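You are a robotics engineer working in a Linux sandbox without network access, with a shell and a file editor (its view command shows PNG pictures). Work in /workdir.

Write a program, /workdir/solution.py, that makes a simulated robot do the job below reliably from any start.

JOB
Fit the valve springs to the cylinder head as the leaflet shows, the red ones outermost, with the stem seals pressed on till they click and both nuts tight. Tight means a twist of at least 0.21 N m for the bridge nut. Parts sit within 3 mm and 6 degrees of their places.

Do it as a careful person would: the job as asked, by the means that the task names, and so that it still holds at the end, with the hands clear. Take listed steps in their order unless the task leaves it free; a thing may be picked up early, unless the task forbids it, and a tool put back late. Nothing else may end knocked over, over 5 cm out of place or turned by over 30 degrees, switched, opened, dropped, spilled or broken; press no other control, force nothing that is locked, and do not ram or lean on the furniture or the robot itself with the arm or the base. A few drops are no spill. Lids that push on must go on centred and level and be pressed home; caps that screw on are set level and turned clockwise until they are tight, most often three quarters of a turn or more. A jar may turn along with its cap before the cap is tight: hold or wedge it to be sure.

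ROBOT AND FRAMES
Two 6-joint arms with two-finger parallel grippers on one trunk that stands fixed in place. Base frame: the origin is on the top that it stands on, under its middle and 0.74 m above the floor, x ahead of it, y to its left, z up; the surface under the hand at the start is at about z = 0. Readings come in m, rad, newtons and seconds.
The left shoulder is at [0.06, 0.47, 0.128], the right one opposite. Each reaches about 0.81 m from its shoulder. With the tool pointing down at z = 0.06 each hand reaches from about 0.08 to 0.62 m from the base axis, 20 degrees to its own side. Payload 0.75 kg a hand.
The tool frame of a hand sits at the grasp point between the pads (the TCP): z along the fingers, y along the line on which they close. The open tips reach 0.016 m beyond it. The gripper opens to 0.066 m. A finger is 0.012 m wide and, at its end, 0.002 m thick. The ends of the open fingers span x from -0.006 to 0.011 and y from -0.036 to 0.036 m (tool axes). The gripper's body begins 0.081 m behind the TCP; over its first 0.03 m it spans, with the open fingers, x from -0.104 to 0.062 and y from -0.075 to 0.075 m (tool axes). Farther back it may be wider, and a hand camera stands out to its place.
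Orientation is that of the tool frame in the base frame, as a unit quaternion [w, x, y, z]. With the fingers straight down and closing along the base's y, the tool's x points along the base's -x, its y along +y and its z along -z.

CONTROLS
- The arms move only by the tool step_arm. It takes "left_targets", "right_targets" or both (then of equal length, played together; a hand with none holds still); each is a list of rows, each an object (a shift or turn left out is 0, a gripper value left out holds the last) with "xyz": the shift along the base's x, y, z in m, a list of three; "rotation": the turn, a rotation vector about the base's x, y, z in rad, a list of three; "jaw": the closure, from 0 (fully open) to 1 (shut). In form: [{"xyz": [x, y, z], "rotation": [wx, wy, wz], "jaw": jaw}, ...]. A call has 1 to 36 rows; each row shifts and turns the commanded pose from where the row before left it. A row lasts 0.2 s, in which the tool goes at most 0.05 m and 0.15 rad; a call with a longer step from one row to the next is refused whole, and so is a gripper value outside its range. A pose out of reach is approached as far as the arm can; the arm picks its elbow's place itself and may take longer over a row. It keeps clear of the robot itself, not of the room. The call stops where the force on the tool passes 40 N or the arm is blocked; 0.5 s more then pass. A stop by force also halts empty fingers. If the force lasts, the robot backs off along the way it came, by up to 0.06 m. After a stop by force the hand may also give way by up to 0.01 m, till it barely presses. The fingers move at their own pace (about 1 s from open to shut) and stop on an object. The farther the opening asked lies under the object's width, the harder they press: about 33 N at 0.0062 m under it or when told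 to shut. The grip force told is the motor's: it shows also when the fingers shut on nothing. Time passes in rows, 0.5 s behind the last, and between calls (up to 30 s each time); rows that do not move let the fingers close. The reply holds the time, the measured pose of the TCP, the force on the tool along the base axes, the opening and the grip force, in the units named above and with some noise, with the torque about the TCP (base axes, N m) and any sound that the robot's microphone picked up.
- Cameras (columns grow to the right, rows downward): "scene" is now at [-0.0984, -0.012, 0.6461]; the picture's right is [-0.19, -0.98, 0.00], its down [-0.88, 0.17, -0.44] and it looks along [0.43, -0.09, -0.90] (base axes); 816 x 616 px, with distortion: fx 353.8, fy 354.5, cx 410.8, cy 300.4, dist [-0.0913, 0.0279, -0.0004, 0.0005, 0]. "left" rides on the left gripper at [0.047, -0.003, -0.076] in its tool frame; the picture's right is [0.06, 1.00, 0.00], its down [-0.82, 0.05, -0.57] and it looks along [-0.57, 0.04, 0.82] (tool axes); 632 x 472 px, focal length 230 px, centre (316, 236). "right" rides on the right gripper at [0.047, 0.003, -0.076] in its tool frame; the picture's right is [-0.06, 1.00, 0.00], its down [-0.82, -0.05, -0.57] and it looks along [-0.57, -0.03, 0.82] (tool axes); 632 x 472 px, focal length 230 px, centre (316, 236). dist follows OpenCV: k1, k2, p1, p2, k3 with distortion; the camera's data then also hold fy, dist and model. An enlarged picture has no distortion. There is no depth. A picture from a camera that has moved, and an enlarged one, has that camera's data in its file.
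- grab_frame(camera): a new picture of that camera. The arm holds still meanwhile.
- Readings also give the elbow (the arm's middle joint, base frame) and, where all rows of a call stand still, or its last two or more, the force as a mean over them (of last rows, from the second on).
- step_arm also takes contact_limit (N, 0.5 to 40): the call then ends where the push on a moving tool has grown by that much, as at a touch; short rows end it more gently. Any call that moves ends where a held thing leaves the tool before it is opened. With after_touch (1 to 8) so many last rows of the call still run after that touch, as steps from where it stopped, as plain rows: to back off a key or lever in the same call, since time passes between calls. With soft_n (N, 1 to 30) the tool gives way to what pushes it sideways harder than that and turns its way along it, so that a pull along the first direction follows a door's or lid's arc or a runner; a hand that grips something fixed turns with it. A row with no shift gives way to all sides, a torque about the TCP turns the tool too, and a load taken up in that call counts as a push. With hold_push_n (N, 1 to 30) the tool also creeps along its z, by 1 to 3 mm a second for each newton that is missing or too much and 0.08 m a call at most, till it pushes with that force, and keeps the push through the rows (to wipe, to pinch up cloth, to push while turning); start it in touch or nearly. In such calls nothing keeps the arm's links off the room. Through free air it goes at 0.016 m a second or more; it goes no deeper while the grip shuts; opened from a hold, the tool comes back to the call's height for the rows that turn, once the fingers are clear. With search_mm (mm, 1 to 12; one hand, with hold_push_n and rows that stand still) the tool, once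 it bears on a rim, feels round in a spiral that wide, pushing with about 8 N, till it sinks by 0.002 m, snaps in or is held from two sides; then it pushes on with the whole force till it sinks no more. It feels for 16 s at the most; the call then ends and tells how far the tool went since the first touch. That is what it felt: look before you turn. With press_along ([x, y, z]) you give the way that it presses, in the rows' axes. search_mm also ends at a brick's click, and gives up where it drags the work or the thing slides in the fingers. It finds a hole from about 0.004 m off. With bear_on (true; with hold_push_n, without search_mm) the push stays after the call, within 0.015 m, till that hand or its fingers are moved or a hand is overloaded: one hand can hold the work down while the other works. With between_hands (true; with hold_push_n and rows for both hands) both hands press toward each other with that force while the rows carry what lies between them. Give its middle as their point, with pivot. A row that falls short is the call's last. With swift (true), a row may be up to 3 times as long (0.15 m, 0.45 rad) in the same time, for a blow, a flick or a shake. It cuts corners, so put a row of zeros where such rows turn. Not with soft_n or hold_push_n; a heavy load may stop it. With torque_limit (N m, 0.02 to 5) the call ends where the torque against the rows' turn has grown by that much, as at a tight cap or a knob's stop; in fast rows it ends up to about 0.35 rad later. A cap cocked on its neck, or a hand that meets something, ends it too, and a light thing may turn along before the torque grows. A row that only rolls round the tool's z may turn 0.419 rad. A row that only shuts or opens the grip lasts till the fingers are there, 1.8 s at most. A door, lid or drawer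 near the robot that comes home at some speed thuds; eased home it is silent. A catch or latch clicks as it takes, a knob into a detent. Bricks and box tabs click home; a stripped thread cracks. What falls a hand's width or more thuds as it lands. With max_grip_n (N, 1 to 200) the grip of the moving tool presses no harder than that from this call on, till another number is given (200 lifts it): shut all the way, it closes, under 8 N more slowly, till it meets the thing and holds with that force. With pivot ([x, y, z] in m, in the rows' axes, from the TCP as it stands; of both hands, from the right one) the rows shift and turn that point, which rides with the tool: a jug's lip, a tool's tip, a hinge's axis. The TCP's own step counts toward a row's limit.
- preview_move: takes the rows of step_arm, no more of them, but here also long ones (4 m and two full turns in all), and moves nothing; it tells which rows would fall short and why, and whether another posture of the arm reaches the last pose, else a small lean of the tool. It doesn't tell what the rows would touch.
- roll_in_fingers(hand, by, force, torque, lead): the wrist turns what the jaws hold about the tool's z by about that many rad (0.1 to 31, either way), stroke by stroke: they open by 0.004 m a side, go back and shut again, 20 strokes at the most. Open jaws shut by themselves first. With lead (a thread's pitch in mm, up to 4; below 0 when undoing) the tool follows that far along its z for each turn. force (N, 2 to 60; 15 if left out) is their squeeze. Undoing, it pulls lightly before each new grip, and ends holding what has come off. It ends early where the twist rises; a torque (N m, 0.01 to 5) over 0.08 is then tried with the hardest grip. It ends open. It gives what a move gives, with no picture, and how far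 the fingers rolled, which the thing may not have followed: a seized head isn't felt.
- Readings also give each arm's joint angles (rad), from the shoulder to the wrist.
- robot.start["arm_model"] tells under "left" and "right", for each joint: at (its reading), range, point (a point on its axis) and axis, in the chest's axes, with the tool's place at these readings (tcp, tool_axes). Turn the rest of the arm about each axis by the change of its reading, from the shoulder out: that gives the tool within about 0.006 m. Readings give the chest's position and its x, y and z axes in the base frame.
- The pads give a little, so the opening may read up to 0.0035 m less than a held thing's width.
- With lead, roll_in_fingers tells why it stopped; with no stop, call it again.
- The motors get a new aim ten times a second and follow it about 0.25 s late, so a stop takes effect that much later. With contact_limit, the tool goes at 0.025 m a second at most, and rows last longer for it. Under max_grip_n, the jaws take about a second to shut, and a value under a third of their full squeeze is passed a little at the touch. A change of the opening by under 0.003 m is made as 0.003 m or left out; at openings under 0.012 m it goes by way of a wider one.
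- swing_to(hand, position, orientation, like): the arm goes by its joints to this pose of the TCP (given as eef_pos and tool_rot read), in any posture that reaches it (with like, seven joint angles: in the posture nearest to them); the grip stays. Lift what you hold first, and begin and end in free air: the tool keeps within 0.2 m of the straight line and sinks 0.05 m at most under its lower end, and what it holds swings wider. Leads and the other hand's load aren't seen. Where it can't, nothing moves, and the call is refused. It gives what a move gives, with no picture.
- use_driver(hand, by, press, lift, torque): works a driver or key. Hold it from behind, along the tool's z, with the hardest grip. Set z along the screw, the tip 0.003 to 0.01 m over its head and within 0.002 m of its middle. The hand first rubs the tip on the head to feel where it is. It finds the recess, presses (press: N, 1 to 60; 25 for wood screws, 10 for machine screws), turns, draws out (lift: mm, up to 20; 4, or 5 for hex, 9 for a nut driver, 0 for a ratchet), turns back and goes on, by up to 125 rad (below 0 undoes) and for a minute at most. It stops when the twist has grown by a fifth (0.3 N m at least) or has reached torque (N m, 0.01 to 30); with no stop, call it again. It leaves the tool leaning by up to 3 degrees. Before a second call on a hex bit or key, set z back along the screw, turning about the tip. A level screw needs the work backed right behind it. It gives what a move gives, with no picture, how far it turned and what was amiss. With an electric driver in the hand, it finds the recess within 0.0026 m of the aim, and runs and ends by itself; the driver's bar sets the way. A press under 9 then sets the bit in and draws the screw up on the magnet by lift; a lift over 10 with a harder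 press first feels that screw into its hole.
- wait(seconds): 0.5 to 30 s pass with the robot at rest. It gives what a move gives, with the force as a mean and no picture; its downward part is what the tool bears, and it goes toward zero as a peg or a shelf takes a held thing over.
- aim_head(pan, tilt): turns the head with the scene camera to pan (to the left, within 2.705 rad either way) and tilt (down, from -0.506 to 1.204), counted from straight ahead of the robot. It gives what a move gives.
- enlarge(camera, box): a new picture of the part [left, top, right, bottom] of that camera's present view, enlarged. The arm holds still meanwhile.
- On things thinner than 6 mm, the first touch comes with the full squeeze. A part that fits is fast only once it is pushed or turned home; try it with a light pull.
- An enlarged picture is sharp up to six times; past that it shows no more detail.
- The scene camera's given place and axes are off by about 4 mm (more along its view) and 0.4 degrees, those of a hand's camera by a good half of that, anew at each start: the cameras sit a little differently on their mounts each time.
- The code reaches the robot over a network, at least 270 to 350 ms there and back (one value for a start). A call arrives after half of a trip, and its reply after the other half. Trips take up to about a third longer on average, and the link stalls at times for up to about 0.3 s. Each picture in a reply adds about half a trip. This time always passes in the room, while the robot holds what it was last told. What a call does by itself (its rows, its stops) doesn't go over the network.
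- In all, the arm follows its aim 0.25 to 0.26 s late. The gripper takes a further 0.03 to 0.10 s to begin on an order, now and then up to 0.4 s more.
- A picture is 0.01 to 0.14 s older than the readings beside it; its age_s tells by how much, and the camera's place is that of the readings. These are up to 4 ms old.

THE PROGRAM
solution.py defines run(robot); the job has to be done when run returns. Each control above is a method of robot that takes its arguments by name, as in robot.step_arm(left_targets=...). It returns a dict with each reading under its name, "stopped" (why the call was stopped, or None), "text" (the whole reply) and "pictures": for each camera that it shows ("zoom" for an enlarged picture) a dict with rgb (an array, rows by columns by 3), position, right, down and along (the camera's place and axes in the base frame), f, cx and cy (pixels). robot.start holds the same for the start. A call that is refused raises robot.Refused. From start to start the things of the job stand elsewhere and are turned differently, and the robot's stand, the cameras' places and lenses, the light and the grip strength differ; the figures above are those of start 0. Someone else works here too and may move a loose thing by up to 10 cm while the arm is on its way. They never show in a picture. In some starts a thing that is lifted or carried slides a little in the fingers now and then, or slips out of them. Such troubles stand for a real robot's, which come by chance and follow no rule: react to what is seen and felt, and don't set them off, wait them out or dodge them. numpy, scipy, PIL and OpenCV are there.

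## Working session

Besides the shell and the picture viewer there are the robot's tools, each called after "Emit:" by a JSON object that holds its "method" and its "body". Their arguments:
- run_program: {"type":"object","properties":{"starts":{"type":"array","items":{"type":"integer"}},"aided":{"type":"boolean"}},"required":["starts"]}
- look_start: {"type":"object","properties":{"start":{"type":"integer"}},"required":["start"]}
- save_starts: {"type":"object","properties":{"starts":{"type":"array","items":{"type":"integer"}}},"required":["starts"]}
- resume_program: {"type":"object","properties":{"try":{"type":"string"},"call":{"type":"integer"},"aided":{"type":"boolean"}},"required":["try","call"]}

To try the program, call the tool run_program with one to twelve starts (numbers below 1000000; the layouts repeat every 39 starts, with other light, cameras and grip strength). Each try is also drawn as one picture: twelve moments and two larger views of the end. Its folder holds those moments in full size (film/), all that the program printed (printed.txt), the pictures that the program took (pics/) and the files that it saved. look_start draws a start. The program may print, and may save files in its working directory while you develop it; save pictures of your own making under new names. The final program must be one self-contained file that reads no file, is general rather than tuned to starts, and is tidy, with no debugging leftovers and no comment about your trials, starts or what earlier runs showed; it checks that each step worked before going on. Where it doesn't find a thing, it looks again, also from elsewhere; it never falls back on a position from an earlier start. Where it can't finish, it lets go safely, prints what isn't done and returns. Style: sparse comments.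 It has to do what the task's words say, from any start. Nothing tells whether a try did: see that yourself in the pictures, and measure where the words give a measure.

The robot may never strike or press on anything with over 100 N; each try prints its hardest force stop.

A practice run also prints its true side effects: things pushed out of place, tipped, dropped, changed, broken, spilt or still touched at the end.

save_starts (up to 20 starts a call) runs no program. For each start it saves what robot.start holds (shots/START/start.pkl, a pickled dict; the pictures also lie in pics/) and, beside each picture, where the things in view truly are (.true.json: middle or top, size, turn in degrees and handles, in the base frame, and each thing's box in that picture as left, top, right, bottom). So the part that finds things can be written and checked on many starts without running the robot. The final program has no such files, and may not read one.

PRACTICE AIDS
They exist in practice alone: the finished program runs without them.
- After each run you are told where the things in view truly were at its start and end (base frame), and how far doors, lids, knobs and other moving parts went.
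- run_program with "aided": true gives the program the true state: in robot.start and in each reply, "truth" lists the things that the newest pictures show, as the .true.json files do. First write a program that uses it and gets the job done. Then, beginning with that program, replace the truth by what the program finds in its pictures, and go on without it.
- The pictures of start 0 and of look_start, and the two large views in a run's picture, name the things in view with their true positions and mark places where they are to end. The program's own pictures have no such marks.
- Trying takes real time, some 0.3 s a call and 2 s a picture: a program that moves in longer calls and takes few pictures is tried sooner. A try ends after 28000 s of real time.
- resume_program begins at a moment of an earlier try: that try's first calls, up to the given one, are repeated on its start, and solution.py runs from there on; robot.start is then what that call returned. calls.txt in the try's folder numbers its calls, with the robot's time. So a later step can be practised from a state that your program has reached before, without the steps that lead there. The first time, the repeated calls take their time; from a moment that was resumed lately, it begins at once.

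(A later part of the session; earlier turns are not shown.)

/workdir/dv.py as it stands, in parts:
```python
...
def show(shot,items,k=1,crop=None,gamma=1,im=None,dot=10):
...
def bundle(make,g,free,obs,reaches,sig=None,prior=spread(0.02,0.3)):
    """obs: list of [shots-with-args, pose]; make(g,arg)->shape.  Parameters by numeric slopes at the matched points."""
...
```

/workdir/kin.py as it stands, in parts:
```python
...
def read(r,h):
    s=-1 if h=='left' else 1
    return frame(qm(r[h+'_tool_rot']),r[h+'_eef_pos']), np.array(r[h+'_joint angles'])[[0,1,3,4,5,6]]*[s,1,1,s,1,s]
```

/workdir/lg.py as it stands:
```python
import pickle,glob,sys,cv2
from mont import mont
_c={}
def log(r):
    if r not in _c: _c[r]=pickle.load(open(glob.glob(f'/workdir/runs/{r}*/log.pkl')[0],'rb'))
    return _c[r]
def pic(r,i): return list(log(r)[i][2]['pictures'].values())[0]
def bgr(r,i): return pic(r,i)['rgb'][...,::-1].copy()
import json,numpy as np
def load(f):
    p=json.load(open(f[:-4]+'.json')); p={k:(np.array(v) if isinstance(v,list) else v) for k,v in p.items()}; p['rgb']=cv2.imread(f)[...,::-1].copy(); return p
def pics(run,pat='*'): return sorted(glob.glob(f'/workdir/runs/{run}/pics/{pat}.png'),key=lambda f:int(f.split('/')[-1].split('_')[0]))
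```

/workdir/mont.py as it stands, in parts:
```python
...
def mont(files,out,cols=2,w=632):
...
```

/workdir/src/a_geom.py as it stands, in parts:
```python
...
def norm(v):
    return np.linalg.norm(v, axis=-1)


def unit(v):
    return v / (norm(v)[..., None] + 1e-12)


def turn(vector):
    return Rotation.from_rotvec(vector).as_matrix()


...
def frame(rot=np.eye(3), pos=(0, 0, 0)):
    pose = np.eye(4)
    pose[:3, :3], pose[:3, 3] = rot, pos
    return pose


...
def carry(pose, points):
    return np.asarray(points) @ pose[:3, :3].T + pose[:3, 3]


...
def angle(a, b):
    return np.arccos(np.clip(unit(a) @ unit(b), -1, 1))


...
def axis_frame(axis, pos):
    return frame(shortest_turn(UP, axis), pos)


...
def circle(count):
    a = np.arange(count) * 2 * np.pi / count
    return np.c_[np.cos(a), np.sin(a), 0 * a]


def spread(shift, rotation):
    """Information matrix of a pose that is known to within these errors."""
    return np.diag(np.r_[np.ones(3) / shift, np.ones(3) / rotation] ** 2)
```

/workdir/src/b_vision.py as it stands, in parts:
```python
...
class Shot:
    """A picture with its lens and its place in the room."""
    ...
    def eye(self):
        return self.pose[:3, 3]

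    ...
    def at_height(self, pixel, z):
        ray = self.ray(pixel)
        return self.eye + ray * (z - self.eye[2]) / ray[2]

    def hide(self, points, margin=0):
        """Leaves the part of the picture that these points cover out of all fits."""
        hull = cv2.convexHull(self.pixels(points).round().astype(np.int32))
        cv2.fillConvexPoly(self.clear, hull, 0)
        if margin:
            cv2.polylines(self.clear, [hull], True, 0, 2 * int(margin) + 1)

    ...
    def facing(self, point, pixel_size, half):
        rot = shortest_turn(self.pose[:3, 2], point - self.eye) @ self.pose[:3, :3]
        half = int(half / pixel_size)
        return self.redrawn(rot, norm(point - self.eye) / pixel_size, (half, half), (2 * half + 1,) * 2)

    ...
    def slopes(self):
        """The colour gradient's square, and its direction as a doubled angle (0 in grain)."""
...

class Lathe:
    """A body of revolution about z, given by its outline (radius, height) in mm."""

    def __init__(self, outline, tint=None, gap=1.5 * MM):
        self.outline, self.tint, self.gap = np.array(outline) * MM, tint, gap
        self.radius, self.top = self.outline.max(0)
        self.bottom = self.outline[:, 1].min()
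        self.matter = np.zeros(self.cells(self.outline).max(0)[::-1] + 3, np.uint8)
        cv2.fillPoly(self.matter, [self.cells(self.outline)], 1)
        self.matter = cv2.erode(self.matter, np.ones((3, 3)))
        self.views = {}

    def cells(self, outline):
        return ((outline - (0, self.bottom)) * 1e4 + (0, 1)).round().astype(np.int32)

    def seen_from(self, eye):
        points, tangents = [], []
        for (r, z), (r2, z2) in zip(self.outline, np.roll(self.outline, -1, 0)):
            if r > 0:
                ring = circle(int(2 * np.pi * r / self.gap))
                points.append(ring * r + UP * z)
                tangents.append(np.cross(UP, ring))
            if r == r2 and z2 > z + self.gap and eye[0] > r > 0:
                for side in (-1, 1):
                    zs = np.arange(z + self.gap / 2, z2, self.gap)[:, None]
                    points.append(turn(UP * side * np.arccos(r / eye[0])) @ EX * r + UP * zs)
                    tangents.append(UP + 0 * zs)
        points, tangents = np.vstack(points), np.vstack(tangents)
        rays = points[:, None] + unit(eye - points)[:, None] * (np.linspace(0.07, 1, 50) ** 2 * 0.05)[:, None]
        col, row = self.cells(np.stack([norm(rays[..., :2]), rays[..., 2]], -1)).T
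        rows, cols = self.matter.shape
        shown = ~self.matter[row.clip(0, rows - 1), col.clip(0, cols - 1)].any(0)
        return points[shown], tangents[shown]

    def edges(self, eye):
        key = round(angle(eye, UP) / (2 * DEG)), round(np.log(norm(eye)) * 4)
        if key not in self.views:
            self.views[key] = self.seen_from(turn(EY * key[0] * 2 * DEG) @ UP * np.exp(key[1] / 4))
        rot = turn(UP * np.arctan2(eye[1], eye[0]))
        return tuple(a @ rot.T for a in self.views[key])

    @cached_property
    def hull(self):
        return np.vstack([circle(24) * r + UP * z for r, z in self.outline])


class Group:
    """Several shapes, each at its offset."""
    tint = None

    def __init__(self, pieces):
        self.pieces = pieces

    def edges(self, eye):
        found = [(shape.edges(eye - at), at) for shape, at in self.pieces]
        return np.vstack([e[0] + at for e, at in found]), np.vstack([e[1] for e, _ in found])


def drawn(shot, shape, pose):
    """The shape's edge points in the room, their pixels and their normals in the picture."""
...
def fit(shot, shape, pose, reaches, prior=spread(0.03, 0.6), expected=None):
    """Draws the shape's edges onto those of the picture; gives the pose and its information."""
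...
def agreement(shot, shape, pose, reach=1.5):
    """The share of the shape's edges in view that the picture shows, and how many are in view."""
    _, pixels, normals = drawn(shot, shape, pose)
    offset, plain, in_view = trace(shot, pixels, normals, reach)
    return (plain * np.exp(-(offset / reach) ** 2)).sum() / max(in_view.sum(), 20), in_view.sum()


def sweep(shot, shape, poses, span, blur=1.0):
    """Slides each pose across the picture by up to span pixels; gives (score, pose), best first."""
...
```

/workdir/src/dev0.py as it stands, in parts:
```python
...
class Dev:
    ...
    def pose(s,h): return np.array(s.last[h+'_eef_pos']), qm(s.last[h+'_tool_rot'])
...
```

```bash
cd /workdir; cat > tmp/parts.py <<'E'
from dv import *
def AX(n):
    k=np.arange(n)+.5; z=1-2*k/n; a=k*2.399963; return np.r_[[UP,-UP],np.c_[np.sqrt(1-z*z)*np.cos(a),np.sqrt(1-z*z)*np.sin(a),z]]
def C(o,h): return np.array(o,float)-(0,h/2)
M=dict(
 seal=(lambda g,a=None:Lathe(C([(g['b'],0),(7.5-g['c0'],0),(7.5,g['c0']),(7.5,g['s']),(g['nr'],g['nz']),(7.45,g['r0']),(7.45,g['r1']),(7.45,13-g['c1']),(7.45-g['c2'],13),(g['h1'],13),(g['h0'],13-g['hc']),(g['h0'],8.5),(g['b'],8.5)],13),'green',1.03*MM),
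   dict(b=5.9,c0=0.3,s=8.2,nr=6.8,nz=8.8,r0=10,r1=11.3,c1=0.8,c2=0.8,h1=4,h0=3.1,hc=0.8)),
 retainer=(lambda g,a=None:Lathe(C([(g['b1'],0),(g['sr']-g['c0'],0),(g['sr'],g['c0']),(g['sr'],g['f']),(13.4-g['c1'],g['f']),(13.4,g['f']+g['c1']),(13.4,10-g['c1']),(13.4-g['c1'],10),(g['h1'],10),(g['h0'],10-g['hc']),(g['h0'],g['bc'])],10),None,1.51*MM),
   dict(b1=5,sr=8.4,c0=0.8,f=5,c1=0.6,h1=5.4,h0=4,hc=1.4,bc=1)),
 nut=(lambda g,a=None:Lathe(C([(g['b1'],0),(g['sr']-g['c0'],0),(g['sr'],g['c0']),(g['sr'],g['f']),(15-g['c1'],g['f']),(15,g['f']+g['c1']),(15,15-g['c1']),(15-g['c1'],15),(g['h1'],15),(g['h0'],15-g['hc']),(g['h0'],g['hc'])],15),'brass',1.51*MM),
   dict(b1=5,sr=9,c0=0.7,f=5,c1=0.8,h1=5,h0=4.3,hc=0.7)),
 spring=(lambda g,a=None:Lathe(C([(g['i']+g['ci'],0),(13-g['c'],0),(13,g['c']),(13,40-g['c']),(13-g['c'],40),(g['i']+g['ci'],40),(g['i'],40-g['ci']),(g['i'],g['ci'])],40),a or 'blue',1.51*MM),
   dict(i=9.8,ci=0.7,c=0.7)))
def recog(shot,shape,mid,span,depths=(0,)):
    size=np.hypot(shape.radius,shape.top); px=size/24; view=shot.facing(mid,px,span+size*1.3); ray=unit(mid-shot.eye)
    r=sweep(view,shape,[axis_frame(a,mid+ray*d) for a in AX(180) for d in depths],int(span/px)); out=[]; tried=[]
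    for sc,p in r:
        if any(angle(p[:3,2],q[:3,2])<25*DEG and angle(p[:3,3]-shot.eye,q[:3,3]-shot.eye)<0.03 for q in tried): continue
        tried.append(p); p,_=fit(view,shape,p,(3,2,1.5),spread(0.01,0.25)); p,_=fit(shot,shape,p,(5,3,2,1.5),spread(0.01,0.25)); out.append((agreement(shot,shape,p),sc,p))
        if len(tried)>=6: break
    return sorted(out,key=lambda o:-o[0][0])
def zoomcentre(s,z): return s.at_height(np.array([315.5,235.5]),z)
S4=lambda i:Shot.of(load(glob.glob('runs/004_start0/pics/%03d_*.png'%i)[0]))
D=dict(seal=[(S4(37),.0075),(S4(38),.0075),(S4(46),.021),(S4(47),.007)],
 retainer=[(S4(26),.008),(S4(27),.005),(S4(30),.019)]+[(Shot.of(pic('010_start31',i)),.005) for i in (8,13,18)]+[(Shot.of(pic('010_start33',i)),.012) for i in (8,13,18)],
 nut=[(S4(29),.008)]+[(Shot.of(pic('010_start10',i)),.012) for i in (52,57,62,70,75,80)]+[(Shot.of(pic('010_start2',i)),.014) for i in (60,65,70)],
 spring=[(Shot.of(pic('010_start10',i)),.013) for i in (8,13,18)]+[(Shot.of(pic('010_start2',i)),.013) for i in (16,21,26)]+[(S4(39),.034)])
ims=[]
for k,(make,g) in M.items():
    obs=[]
    for s,z in D[k]:
        t=time.time(); r=recog(s,make(g),zoomcentre(s,z),0.02,(-0.006,0.006)); print(k,round(time.time()-t,1),[(round(float(a[0]),2),int(a[1]),round(float(sc),2),round(angle(p[:3,2],UP)/DEG)) for a,sc,p in r[:4]]); obs.append([[(s,None)],r[0][2]])
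    g=bundle(make,g,list(g),obs,(4,3,2,2,1.5,1.5),sig={k:0.5 for k in g})
    ims+=[show(o[0][0][0],[(make(g),o[1])],2,1.25,dot=16) for o in obs]
mont(ims,'tmp/m.png',6,330)
E
./py tmp/parts.py
```

```text
seal 1.4 [(0.27, 247, 1.0, 83), (0.2, 265, 0.85, 32), (0.19, 265, 0.88, 147), (0.19, 248, 0.83, 2)]
seal 1.5 [(0.41, 261, 0.9, 91), (0.28, 259, 0.85, 112), (0.26, 255, 0.93, 165), (0.26, 265, 0.9, 11)]
seal 1.4 [(0.47, 248, 1.37, 11), (0.28, 194, 1.3, 168), (0.22, 248, 1.06, 151), (0.2, 261, 1.19, 167)]
seal 1.8 [(0.4, 267, 1.21, 178), (0.32, 254, 1.18, 1), (0.3, 248, 1.17, 24), (0.29, 266, 0.96, 150)]
med 0.47 {'b': 5.81, 'c0': 0.26, 's': 8.24, 'nr': 5.82, 'nz': 8.67, 'r0': 9.85, 'r1': 11.11, 'c1': 0.89, 'c2': 0.69, 'h1': 4.11, 'h0': 3.25, 'hc': 1.69}
retainer 0.9 [(0.74, 184, 0.62, 31), (0.46, 184, 0.48, 24), (0.45, 184, 0.61, 22), (0.35, 166, 0.66, 8)]
retainer 0.6 [(0.68, 184, 0.73, 1), (0.68, 184, 0.81, 1), (0.45, 184, 0.77, 67), (0.32, 270, 0.58, 113)]
retainer 0.7 [(0.71, 184, 0.74, 1), (0.35, 190, 0.65, 81), (0.33, 184, 0.65, 10), (0.3, 184, 0.64, 37)]
retainer 0.9 [(0.49, 264, 0.66, 171), (0.48, 178, 0.7, 7), (0.47, 166, 0.65, 15), (0.46, 178, 0.64, 18)]
retainer 0.7 [(0.57, 184, 0.7, 1), (0.52, 184, 0.7, 2), (0.5, 270, 0.81, 179), (0.46, 184, 0.79, 10)]
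retainer 0.7 [(0.47, 184, 0.78, 4), (0.42, 184, 0.7, 6), (0.4, 270, 0.79, 176), (0.36, 184, 0.72, 50)]
retainer 0.8 [(0.65, 201, 0.43, 70), (0.22, 184, 0.42, 20), (0.22, 197, 0.42, 49), (0.21, 204, 0.43, 77)]
retainer 0.9 [(0.64, 199, 0.43, 71), (0.42, 181, 0.43, 103), (0.3, 174, 0.48, 78), (0.28, 194, 0.4, 55)]
retainer 0.6 [(0.68, 205, 0.44, 70), (0.27, 189, 0.38, 81), (0.21, 189, 0.38, 92), (0.2, 223, 0.36, 102)]
med 0.33 {'b1': 5.12, 'sr': 8.37, 'c0': 0.75, 'f': 5.03, 'c1': 0.5, 'h1': 5.4, 'h0': 3.92, 'hc': 1.54, 'bc': 0.94}
nut 0.7 [(0.43, 188, 0.79, 13), (0.4, 193, 0.96, 8), (0.37, 190, 0.86, 13), (0.35, 166, 0.85, 23)]
nut 0.6 [(0.3, 202, 0.81, 30), (0.29, 228, 0.82, 98), (0.27, 256, 0.67, 89), (0.26, 300, 0.79, 149)]
nut 0.9 [(0.58, 226, 0.8, 92), (0.34, 256, 0.73, 88), (0.21, 203, 0.69, 51), (0.2, 208, 0.59, 64)]
nut 0.7 [(0.56, 228, 0.69, 88), (0.23, 212, 0.56, 69), (0.19, 208, 0.63, 49), (0.19, 295, 0.65, 138)]
nut 0.8 [(0.6, 297, 1.08, 179), (0.49, 201, 1.07, 3), (0.49, 201, 1.07, 2), (0.47, 203, 1.17, 6)]
nut 0.9 [(0.65, 297, 1.04, 178), (0.5, 203, 1.03, 4), (0.32, 208, 0.87, 79), (0.31, 201, 0.88, 25)]
nut 0.8 [(0.62, 297, 0.85, 177), (0.4, 202, 0.85, 14), (0.38, 203, 0.74, 4), (0.32, 195, 0.77, 25)]
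nut 0.8 [(0.7, 208, 1.11, 59), (0.39, 283, 0.91, 121), (0.29, 199, 0.92, 27), (0.25, 197, 0.99, 18)]
nut 0.8 [(0.71, 206, 1.03, 58), (0.4, 274, 0.91, 122), (0.39, 206, 0.94, 60), (0.26, 274, 0.91, 118)]
nut 0.7 [(0.73, 206, 1.07, 61), (0.42, 274, 0.92, 119), (0.39, 206, 0.89, 61), (0.33, 274, 0.89, 117)]
med 0.35 {'b1': 4.92, 'sr': 8.96, 'c0': 0.5, 'f': 4.97, 'c1': 0.59, 'h1': 4.94, 'h0': 4.34, 'hc': 0.72}
spring 0.7 [(0.31, 248, 0.99, 83), (0.3, 248, 1.07, 97), (0.29, 250, 0.96, 131), (0.23, 246, 0.92, 59)]
spring 0.6 [(0.39, 246, 1.02, 87), (0.37, 246, 1.03, 93), (0.25, 244, 0.9, 66), (0.25, 244, 0.87, 114)]
spring 0.7 [(0.52, 225, 0.87, 92), (0.52, 225, 0.9, 88), (0.25, 250, 0.79, 53), (0.24, 252, 0.85, 129)]
spring 0.5 [(0.35, 156, 0.95, 87), (0.33, 154, 0.98, 95), (0.28, 248, 0.93, 71), (0.25, 256, 0.87, 127)]
spring 0.5 [(0.42, 250, 1.08, 92), (0.33, 248, 1.05, 82), (0.26, 246, 0.93, 105), (0.23, 267, 0.98, 117)]
spring 0.8 [(0.31, 252, 1.03, 85), (0.3, 259, 1.07, 106), (0.24, 244, 0.92, 52), (0.24, 244, 0.94, 128)]
spring 0.6 [(0.41, 261, 1.19, 175), (0.4, 261, 1.19, 5), (0.37, 154, 0.93, 130), (0.32, 244, 0.94, 32)]
med 0.55 {'i': 9.8, 'ci': 0.77, 'c': 0.7}
```

View /workdir/tmp/m.png

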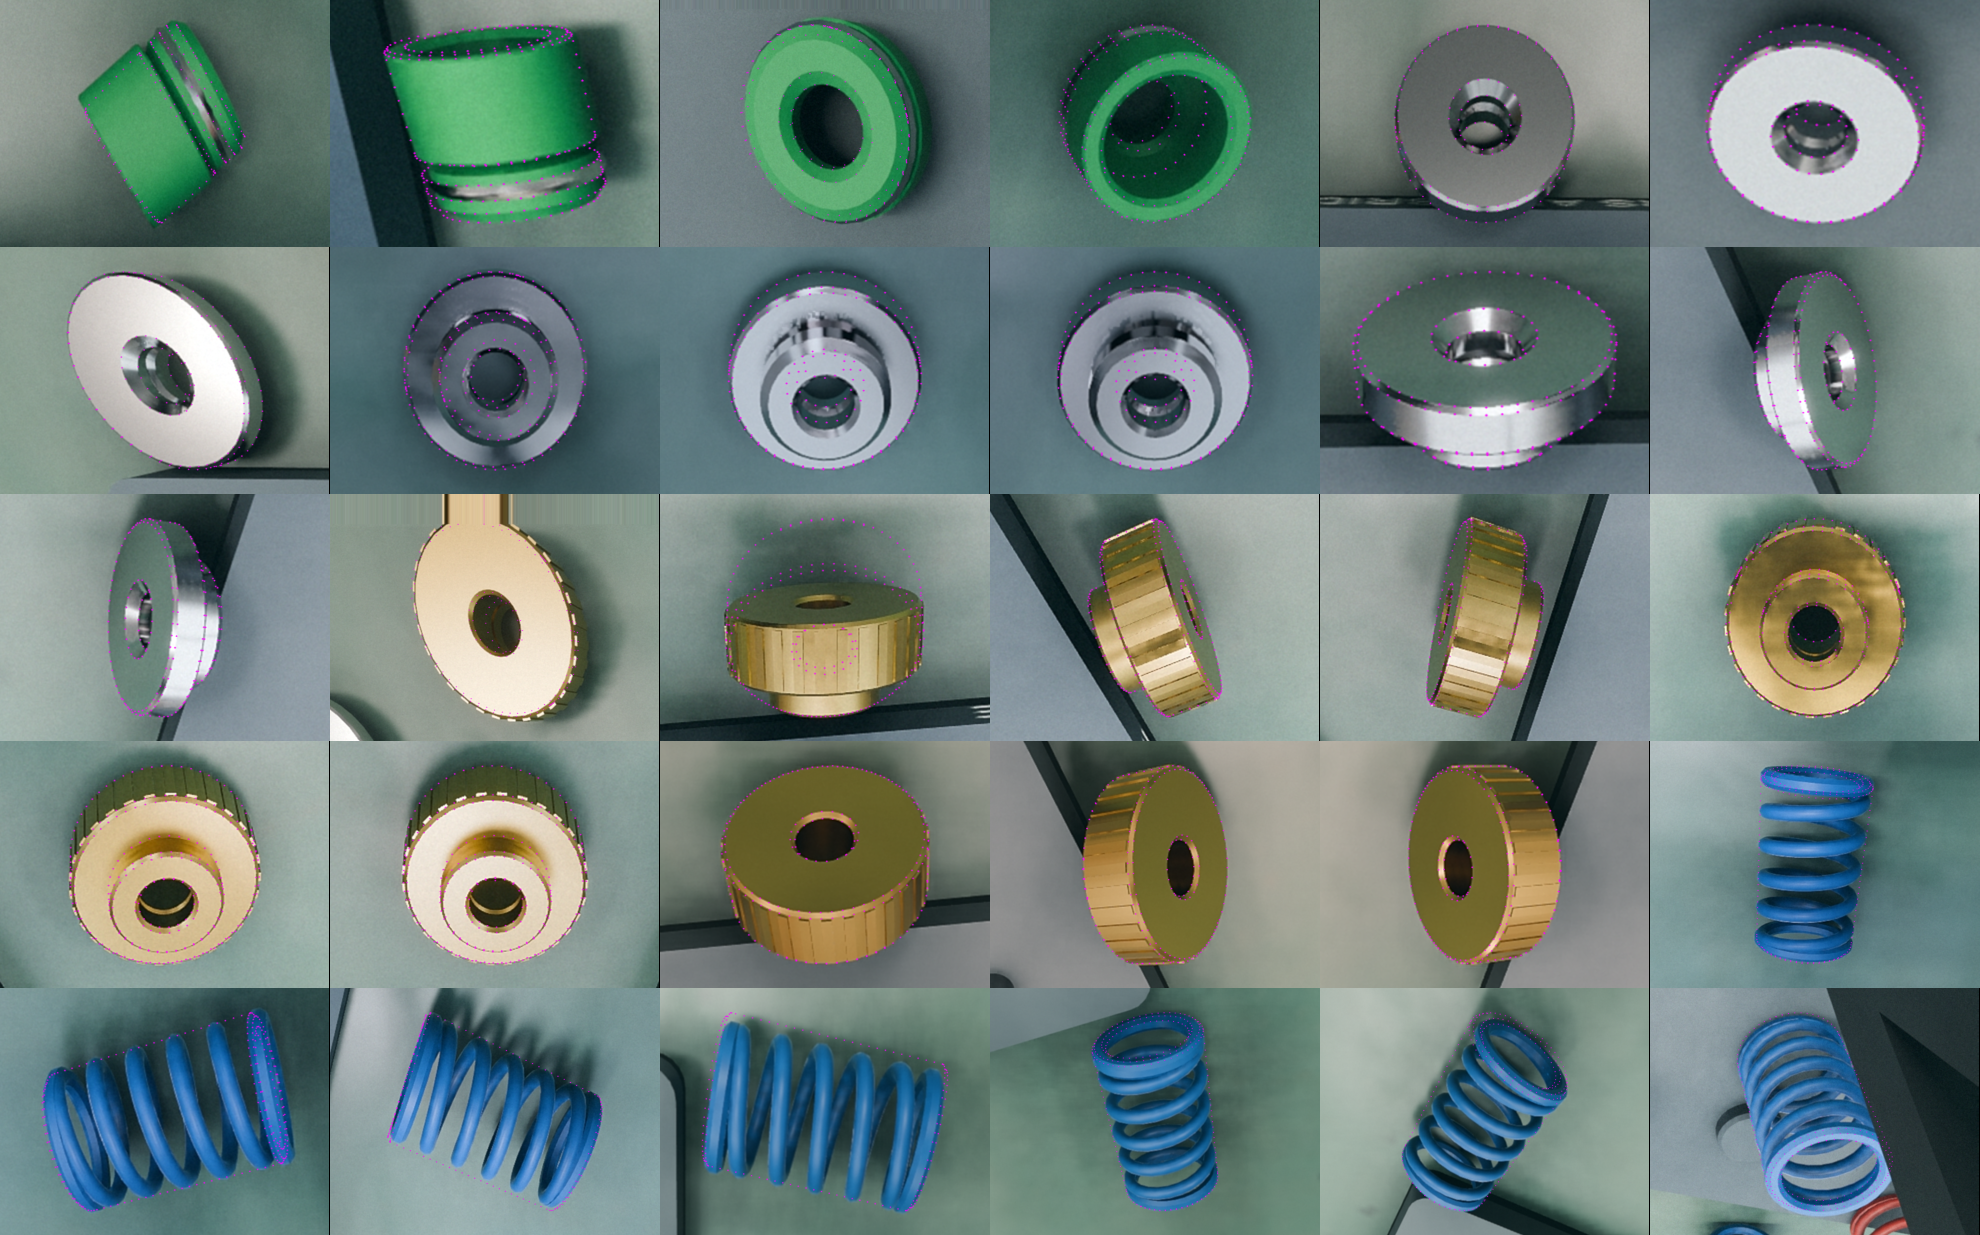

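```bash
cd /workdir; python3 - <<'E'
s=open('src/b_vision.py').read()
a=s.index('class Lathe:'); b=s.index('class Group:')
s=s[:a]+'''class Lathe:
    """A body of revolution about z, given by its outline (radius, height) in mm."""

    def __init__(self, outline, tint=None, gap=1.5 * MM, foot=0):
        self.outline, self.tint, self.gap = (np.array(outline) + (0, foot)) * MM, tint, gap
        self.radius, self.top = self.outline.max(0)
        self.bottom = self.outline[:, 1].min()
        self.size = np.hypot(self.radius, self.top)
        self.hull = np.vstack([circle(24) * r + UP * z for r, z in self.outline])
        matter = np.zeros(self.cells(self.outline).max(0)[::-1] + 3, np.uint8)
        self.matter = cv2.erode(cv2.fillPoly(matter, [self.cells(self.outline)], 1), np.ones((3, 3)))
        self.views = {}

    def cells(self, outline):
        return ((outline - (0, self.bottom)) * 1e4 + (0, 1)).round().astype(np.int32)

    def holds(self, points):
        col, row = np.moveaxis(self.cells(np.stack([norm(points[..., :2]), points[..., 2]], -1)), -1, 0)
        return self.matter[row.clip(0, len(self.matter) - 1), col.clip(0, self.matter.shape[1] - 1)] > 0

    def shown(self, points, tangents, eye):
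        points, tangents = np.vstack(points), np.vstack(tangents)
        rays = points[:, None] + unit(eye - points)[:, None] * (np.linspace(0.09, 1, 36) ** 2 * 0.04)[:, None]
        free = ~self.holds(rays).any(1)
        return points[free], tangents[free]

    def seen_from(self, eye):
        points, tangents = [], []
        for (r, z), (r2, z2) in zip(self.outline, np.roll(self.outline, -1, 0)):
            if r > 0:
                ring = circle(int(2 * np.pi * r / self.gap))
                points.append(ring * r + UP * z)
                tangents.append(np.cross(UP, ring))
            if r == r2 and z2 > z + self.gap and eye[0] > r > 0:
                heights = np.arange(z + self.gap / 2, z2, self.gap)[:, None]
                for side in (-1, 1):
                    points.append(turn(UP * side * np.arccos(r / eye[0])) @ EX * r + UP * heights)
                    tangents.append(UP + 0 * heights)
        return self.shown(points, tangents, eye)

    def edges(self, eye):
        key = round(angle(eye, UP) / (2 * DEG)), round(np.log(norm(eye)) * 4)
        if key not in self.views:
            self.views[key] = self.seen_from(turn(EY * key[0] * 2 * DEG) @ UP * np.exp(key[1] / 4))
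        rot = turn(UP * np.arctan2(eye[1], eye[0]))
        return tuple(a @ rot.T for a in self.views[key])


class Coil(Lathe):
    """A spring: two end rings and the wire between them."""
    RING = [(10.5, 16.9), (12.3, 16.9), (13, 17.6), (13, 19.3), (12.3, 20), (10.5, 20), (9.8, 19.3), (9.8, 17.6)]

    def __init__(self, tint, mean=11.4 * MM, wire=1.55 * MM, pitch=7 * MM):
        super().__init__(self.RING, tint, 2 * MM)
        self.mean, self.wire, self.pitch = mean, wire, pitch

    def holds(self, points):
        x, y, z = np.moveaxis(points, -1, 0)
        beside = (z - self.pitch * (np.arctan2(y, x) / (2 * np.pi) - 0.5)) % self.pitch - self.pitch / 2
        in_wire = (np.hypot(np.hypot(x, y) - self.mean, beside) < 0.9 * self.wire) & (abs(z) < self.top - self.wire)
        return in_wire | super().holds(np.stack([x, y, abs(z)], -1))

    def edges(self, eye):
        ring = circle(32)
        points = [ring * r + UP * z * end for r, z in self.outline[2:7] for end in (-1, 1)]
        tangents = [np.cross(UP, ring)] * len(points)
        z = np.linspace(-1, 1, 150) * (self.top - 3 * self.wire)
        cos, sin = np.cos(z / self.pitch * 2 * np.pi), np.sin(z / self.pitch * 2 * np.pi)
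        core = np.c_[self.mean * cos, self.mean * sin, z]
        along = unit(np.c_[-self.mean * sin, self.mean * cos, 0 * z + self.pitch / (2 * np.pi)])
        aside = unit(np.cross(along, eye - core)) * self.wire
        return self.shown(points + [core + aside, core - aside], tangents + [along, along], eye)


'''+s[b:]
s+='''

def explained(shot, shape, pose, hull):
    """The share of the picture's edges within the part's outline that the shape accounts for."""
    _, pixels, normals = drawn(shot, shape, pose)
    stroke = normals[:, ::-1] * (-1, 1) * 0.6 * shape.gap * shot.f / norm(pose[:3, 3] - shot.eye)
    lines = np.ones(shot.clear.shape, np.uint8)
    cv2.polylines(lines, np.stack([pixels - stroke, pixels + stroke], 1).round().astype(np.int32), False, 0)
    outside = copy.copy(shot)
    outside.clear = np.ones_like(shot.clear)
    outside.hide(carry(pose, hull), 3)
    weight = shot.slopes[..., 0] ** 0.5 * norm(shot.slopes[..., 1:]) ** 2 * shot.clear * (1 - outside.clear)
    near = np.exp(-(cv2.distanceTransform(lines, cv2.DIST_L2, 3) / 2.5) ** 2)
    return (weight * near).sum() / (weight.sum() + 1e-6)
'''
open('src/b_vision.py','w').write(s)
s=open('tmp/parts.py').read()
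a=s.index('def recog'); b=s.index('def zoomcentre')
s=s[:a]+'''def merit(v,shape,p,hull): return agreement(v,shape,p)[0]+explained(v,shape,p,hull)
def recog(shot,shape,mid,span,depths=(0,),fine=None):
    px=shape.size/24; view=shot.facing(mid,px,span+shape.size*1.3); ray=unit(mid-shot.eye)
    r=sweep(view,shape,[axis_frame(a,mid+ray*d) for a in AX(180) if not fine or a@ray<0.1 for d in depths],int(span/px)); out=[]; tried=[]; v=None
    for sc,p in r:
        if any(angle(p[:3,2],q[:3,2])<25*DEG and angle(p[:3,3]-shot.eye,q[:3,3]-shot.eye)<0.03 for q in tried): continue
        tried.append(p); p,_=fit(view,shape,p,(3,2,1.5),spread(0.01,0.25))
        v=shot.facing(p[:3,3],shape.radius/60,shape.size*1.3)
        if fine:
            p=max((fit(view,fine,p@frame(turn(UP*a*45*DEG)),(2,1.5),spread(0.005,0.2))[0] for a in range(8)),key=lambda p:agreement(view,fine,p)[0])
        S=fine or shape
        p,_=fit(v,S,p,(6,4,3,2,1.5),spread(0.01,0.25)); out.append(((agreement(v,S,p)[0],explained(v,S,p,shape.hull)),sc,p,v))
        if len(tried)>=(3 if fine else 8): break
    return sorted(out,key=lambda o:-sum(o[0]))
'''+s[b:]
a=s.index('for k,(make,g) in M.items()')
s=s[:a]+'''M['seal'][1].update(b=5.8,c0=0.3,s=8.2,nr=6.7,nz=8.9,r0=9.9,r1=11.1,c1=0.9,c2=0.8,h1=4.1,h0=3.2,hc=0.9)
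for k,(make,g) in M.items():
    if k not in sys.argv[1:]: continue
    obs=[]; S=make(g); fine=None
    if k=='spring':
        make=lambda g,a=None:Coil('blue',g['m']*MM,g['w']*MM,g['p']*MM); g=dict(m=11.4,w=1.55,p=float(sys.argv[-1])); fine=make(g)
    for s,z in D[k]:
        t=time.time(); r=recog(s,S,zoomcentre(s,z),0.02,(-0.006,0.006),fine); print(k,round(time.time()-t,1),[(round(float(a[0]),2),round(float(a[1]),2),round(float(sc),2),round(angle(p[:3,2],UP)/DEG)) for a,sc,p,v in r[:4]]); obs.append([[(r[0][3],None)],r[0][2]])
    g=bundle(make,g,list(g),obs,(4,3,2,2,1.5,1.5),sig={k:0.5 for k in g})
    ims+=[show(o[0][0][0],[(make(g),o[1])],4,1.15,dot=22) for o in obs]
mont(ims,'tmp/m.png',4,480)
'''
open('tmp/parts.py','w').write(s)
E
./py tmp/parts.py retainer nut; ./py tmp/parts.py seal spring 7
```

```text
retainer 0.8 [(0.75, 0.74, 0.48, 31), (0.74, 0.75, 0.62, 31), (0.52, 0.65, 0.61, 22), (0.41, 0.62, 0.48, 8)]
retainer 0.4 [(0.68, 0.81, 0.83, 1), (0.67, 0.82, 0.73, 1), (0.47, 0.67, 0.57, 67), (0.47, 0.68, 0.77, 67)]
retainer 0.4 [(0.69, 0.81, 0.74, 1), (0.4, 0.54, 0.65, 8), (0.38, 0.54, 0.65, 81), (0.3, 0.52, 0.6, 143)]
retainer 0.4 [(0.53, 0.72, 0.66, 173), (0.43, 0.75, 0.57, 163), (0.35, 0.67, 0.61, 167), (0.56, 0.46, 0.7, 9)]
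retainer 0.4 [(0.57, 0.69, 0.81, 178), (0.38, 0.55, 0.65, 163), (0.54, 0.39, 0.7, 2), (0.54, 0.39, 0.7, 2)]
retainer 0.4 [(0.55, 0.7, 0.79, 178), (0.41, 0.65, 0.65, 173), (0.51, 0.4, 0.78, 5), (0.47, 0.39, 0.7, 5)]
retainer 0.4 [(0.62, 0.71, 0.43, 70), (0.28, 0.66, 0.43, 77), (0.3, 0.49, 0.41, 102), (0.21, 0.56, 0.42, 104)]
retainer 0.4 [(0.61, 0.73, 0.43, 71), (0.39, 0.47, 0.48, 77), (0.44, 0.42, 0.43, 102), (0.21, 0.6, 0.4, 99)]
retainer 0.4 [(0.66, 0.77, 0.45, 70), (0.3, 0.63, 0.36, 102), (0.26, 0.63, 0.35, 75), (0.27, 0.58, 0.38, 81)]
med 0.31 {'b1': 4.66, 'sr': 8.94, 'c0': 1.09, 'f': 5.05, 'c1': 0.49, 'h1': 5.4, 'h0': 3.96, 'hc': 1.58, 'bc': 1.02}
nut 0.6 [(0.48, 0.83, 0.96, 11), (0.47, 0.82, 0.67, 12), (0.47, 0.82, 0.85, 13), (0.46, 0.81, 0.79, 18)]
nut 0.5 [(0.36, 0.69, 0.82, 95), (0.28, 0.65, 0.79, 150), (0.3, 0.58, 0.66, 80), (0.29, 0.39, 0.81, 29)]
nut 0.6 [(0.54, 0.58, 0.8, 92), (0.3, 0.48, 0.73, 88), (0.23, 0.54, 0.71, 128), (0.19, 0.5, 0.61, 151)]
nut 0.5 [(0.53, 0.57, 0.7, 88), (0.22, 0.54, 0.57, 151), (0.2, 0.54, 0.65, 139), (0.26, 0.39, 0.55, 69)]
nut 0.5 [(0.55, 0.81, 1.08, 179), (0.51, 0.57, 1.06, 15), (0.48, 0.57, 1.07, 2), (0.48, 0.57, 1.17, 5)]
nut 0.5 [(0.67, 0.77, 1.04, 178), (0.61, 0.51, 1.03, 2), (0.3, 0.6, 0.86, 148), (0.37, 0.46, 0.88, 81)]
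nut 0.5 [(0.64, 0.78, 0.85, 178), (0.45, 0.47, 0.74, 5), (0.29, 0.62, 0.74, 158), (0.41, 0.45, 0.85, 14)]
nut 0.5 [(0.73, 0.79, 1.11, 59), (0.44, 0.67, 0.93, 121), (0.27, 0.63, 0.87, 153), (0.33, 0.4, 0.92, 28)]
nut 0.5 [(0.7, 0.71, 1.04, 58), (0.41, 0.61, 0.92, 122), (0.43, 0.44, 0.94, 60), (0.32, 0.52, 0.91, 118)]
nut 0.4 [(0.75, 0.74, 1.07, 61), (0.43, 0.63, 0.93, 119), (0.44, 0.45, 0.89, 61), (0.34, 0.53, 0.89, 117)]
med 0.34 {'b1': 4.86, 'sr': 9.0, 'c0': 0.55, 'f': 5.02, 'c1': 0.55, 'h1': 4.96, 'h0': 4.38, 'hc': 0.75}
seal 1.3 [(0.33, 0.62, 1.0, 83), (0.2, 0.5, 0.84, 34), (0.19, 0.43, 0.88, 147), (0.21, 0.38, 0.79, 117)]
seal 1.4 [(0.47, 0.73, 0.9, 91), (0.27, 0.53, 0.85, 112), (0.25, 0.52, 0.79, 151), (0.26, 0.49, 0.93, 165)]
seal 1.2 [(0.68, 0.7, 1.37, 11), (0.57, 0.76, 1.06, 5), (0.42, 0.59, 1.3, 165), (0.47, 0.54, 1.07, 156)]
seal 1.2 [(0.46, 0.69, 1.21, 176), (0.44, 0.62, 0.96, 156), (0.32, 0.68, 1.22, 159), (0.33, 0.54, 0.97, 150)]
med 0.46 {'b': 5.99, 'c0': 0.1, 's': 8.07, 'nr': 7.51, 'nz': 8.84, 'r0': 9.74, 'r1': 10.93, 'c1': 1.07, 'c2': 1.12, 'h1': 4.16, 'h0': 3.23, 'hc': 2.02}
spring 0.8 [(0.49, 0.57, 1.0, 89), (0.32, 0.52, 0.99, 84), (0.23, 0.5, 0.9, 46)]
spring 0.6 [(0.4, 0.52, 0.98, 87), (0.33, 0.51, 1.02, 88), (0.2, 0.5, 0.8, 62)]
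spring 0.7 [(0.5, 0.54, 0.87, 92), (0.5, 0.53, 0.84, 88), (0.21, 0.5, 0.79, 55)]
spring 0.6 [(0.46, 0.55, 0.95, 91), (0.21, 0.51, 0.87, 46), (0.23, 0.46, 0.93, 72)]
spring 0.6 [(0.4, 0.53, 1.08, 90), (0.24, 0.57, 0.94, 50), (0.25, 0.48, 1.03, 48)]
spring 0.6 [(0.31, 0.52, 1.03, 86), (0.25, 0.58, 0.88, 49), (0.24, 0.49, 0.92, 47)]
spring 0.6 [(0.43, 0.56, 1.19, 4), (0.31, 0.52, 1.04, 93), (0.28, 0.53, 0.94, 31)]
med 0.52 {'m': 11.28, 'w': 1.53, 'p': 7.31}
```

View /workdir/tmp/m.png

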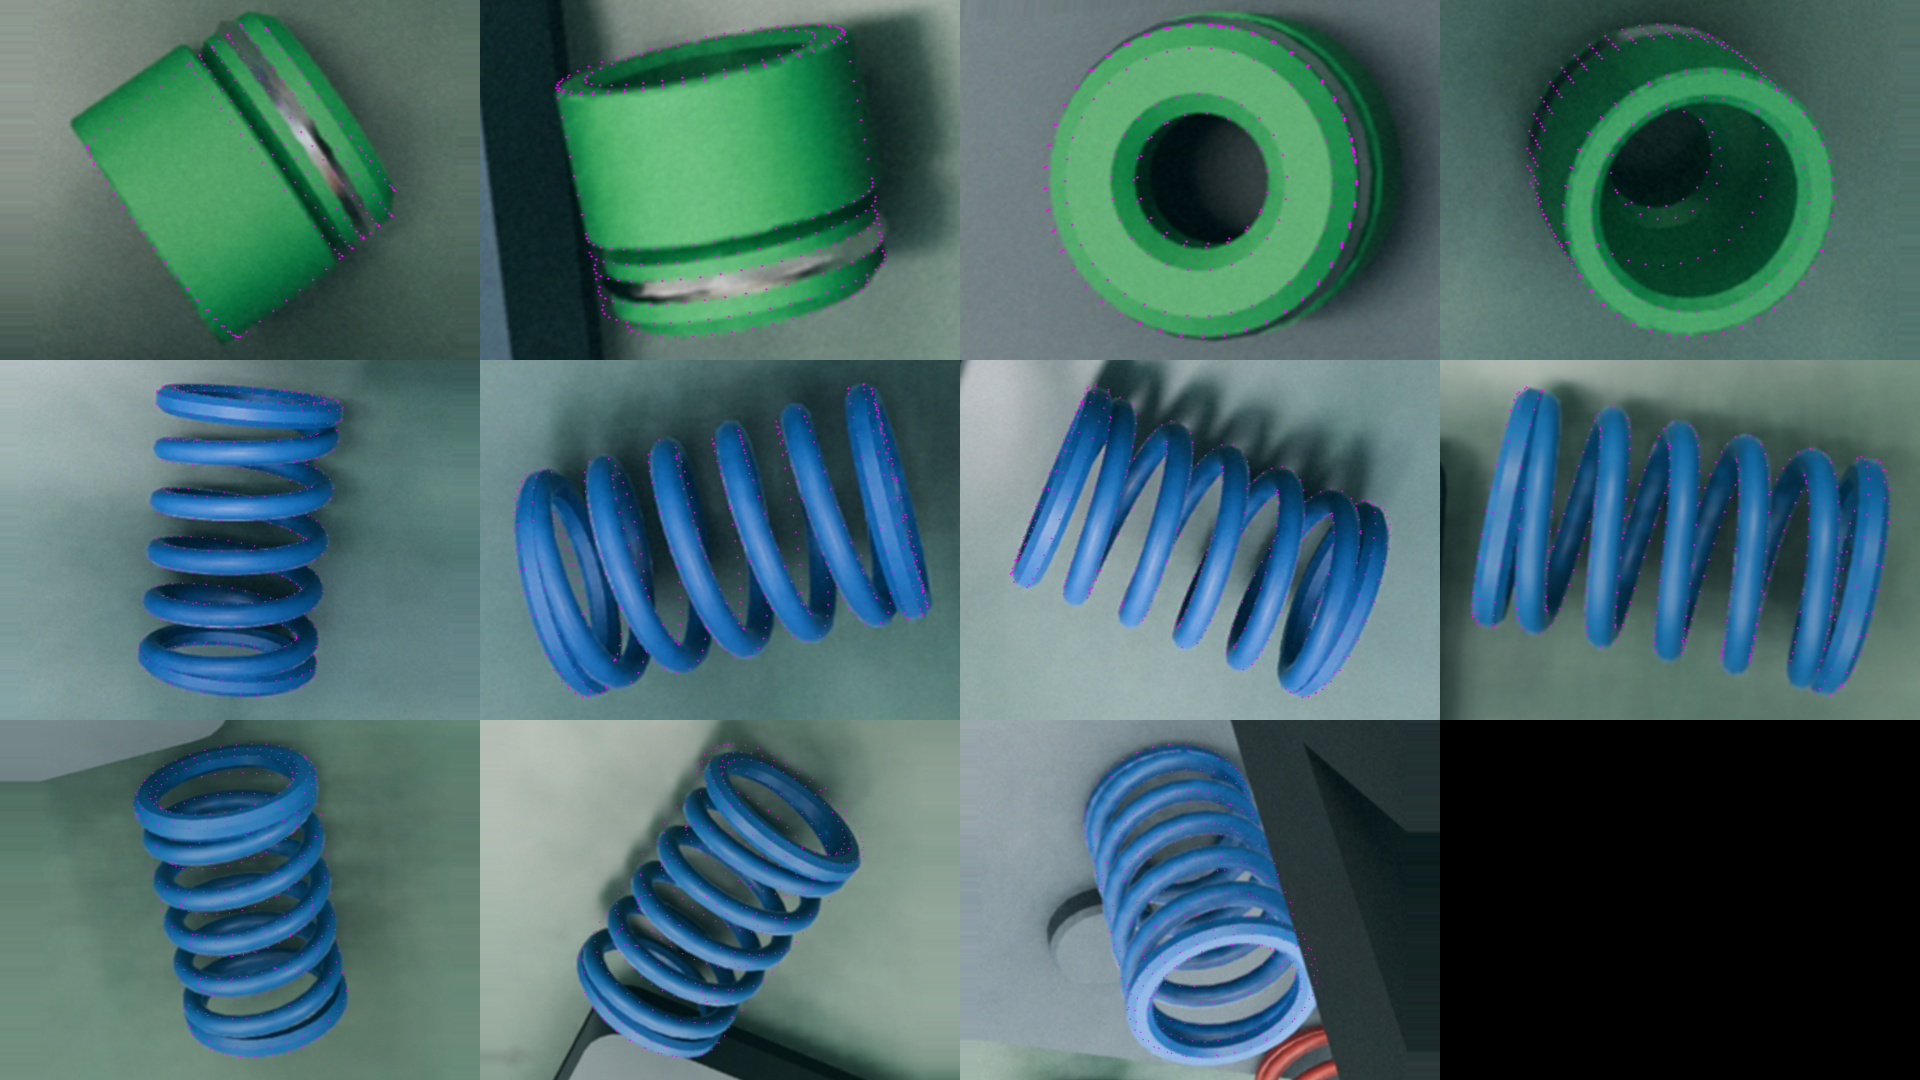

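```bash
cd /workdir; python3 - <<'E'
s=open('tmp/parts.py').read()
s=s.replace("M['seal'][1].update(b=5.8,c0=0.3,s=8.2,nr=6.7,nz=8.9,r0=9.9,r1=11.1,c1=0.9,c2=0.8,h1=4.1,h0=3.2,hc=0.9)",
"""M['seal']=(lambda g,a=None:Lathe(C([(g['b1'],0),(7.5,g['c0']),(7.5,g['s']),(g['nr'],g['nz']),(g['tr'],g['tz']),(g['rr'],g['r0']),(g['rr'],g['r1']),(g['tr'],13-g['c1']),(g['tr']-g['c1'],13),(g['h1'],13),(g['h0'],13-g['hc']),(g['h0'],g['nz']+1),(g['b'],g['nz']),(g['b'],0.4)],13),'green',1.03*MM),
 dict(b=5.7,b1=6.1,c0=0.2,s=8.1,nr=6.4,nz=8.5,tr=7.3,tz=9.3,rr=7.45,r0=10.1,r1=11.3,c1=1,h1=4.1,h0=3.1,hc=1))""")
s=s.replace("(-0.006,0.006)","(-0.012,-0.006,0,0.006)")
open('tmp/parts.py','w').write(s)
E
./py tmp/parts.py seal spring 7.36; cp tmp/m.png tmp/m2.png;  sed -i 's/self.mean, self.wire, self.pitch = mean, wire, pitch/self.mean, self.wire, self.pitch = mean, wire, pitch /' src/b_vision.py; sed -i 's/ *$//' src/b_vision.py
```

```text
seal 2.4 [(0.33, 0.64, 1.01, 84), (0.19, 0.52, 0.82, 33), (0.2, 0.41, 0.82, 177), (0.16, 0.42, 0.82, 5)]
seal 2.5 [(0.42, 0.72, 0.92, 92), (0.25, 0.55, 0.81, 116), (0.25, 0.52, 0.82, 151), (0.23, 0.52, 0.89, 9)]
seal 2.5 [(0.75, 0.8, 1.39, 10), (0.74, 0.8, 1.21, 10), (0.59, 0.75, 1.07, 3), (0.35, 0.51, 1.19, 164)]
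seal 2.5 [(0.56, 0.78, 1.2, 179), (0.44, 0.64, 1.24, 154), (0.35, 0.6, 1.19, 2), (0.33, 0.54, 0.97, 151)]
med 0.38 {'b': 5.56, 'b1': 6.15, 'c0': 0.22, 's': 8.25, 'nr': 5.59, 'nz': 8.61, 'tr': 7.34, 'tz': 9.08, 'rr': 7.37, 'r0': 9.9, 'r1': 11.08, 'c1': 1.16, 'h1': 4.0, 'h0': 3.2, 'hc': 2.06}
spring 1.0 [(0.39, 0.54, 1.03, 82), (0.38, 0.54, 1.04, 98), (0.26, 0.51, 0.99, 80)]
spring 0.7 [(0.68, 0.63, 1.03, 90), (0.41, 0.6, 1.02, 88), (0.23, 0.49, 0.81, 54)]
spring 0.9 [(0.73, 0.63, 0.9, 90), (0.73, 0.63, 0.87, 90), (0.22, 0.5, 0.79, 54)]
spring 0.7 [(0.7, 0.59, 1.0, 90), (0.22, 0.51, 0.87, 47), (0.22, 0.5, 0.96, 72)]
spring 0.7 [(0.65, 0.57, 1.1, 90), (0.25, 0.58, 0.94, 50), (0.24, 0.44, 1.03, 49)]
spring 0.7 [(0.35, 0.51, 1.03, 86), (0.22, 0.57, 0.91, 48), (0.26, 0.47, 0.93, 52)]
spring 0.7 [(0.49, 0.57, 1.19, 2), (0.32, 0.52, 1.04, 93), (0.25, 0.49, 0.94, 32)]
med 0.42 {'m': 11.36, 'w': 1.54, 'p': 7.45}
```

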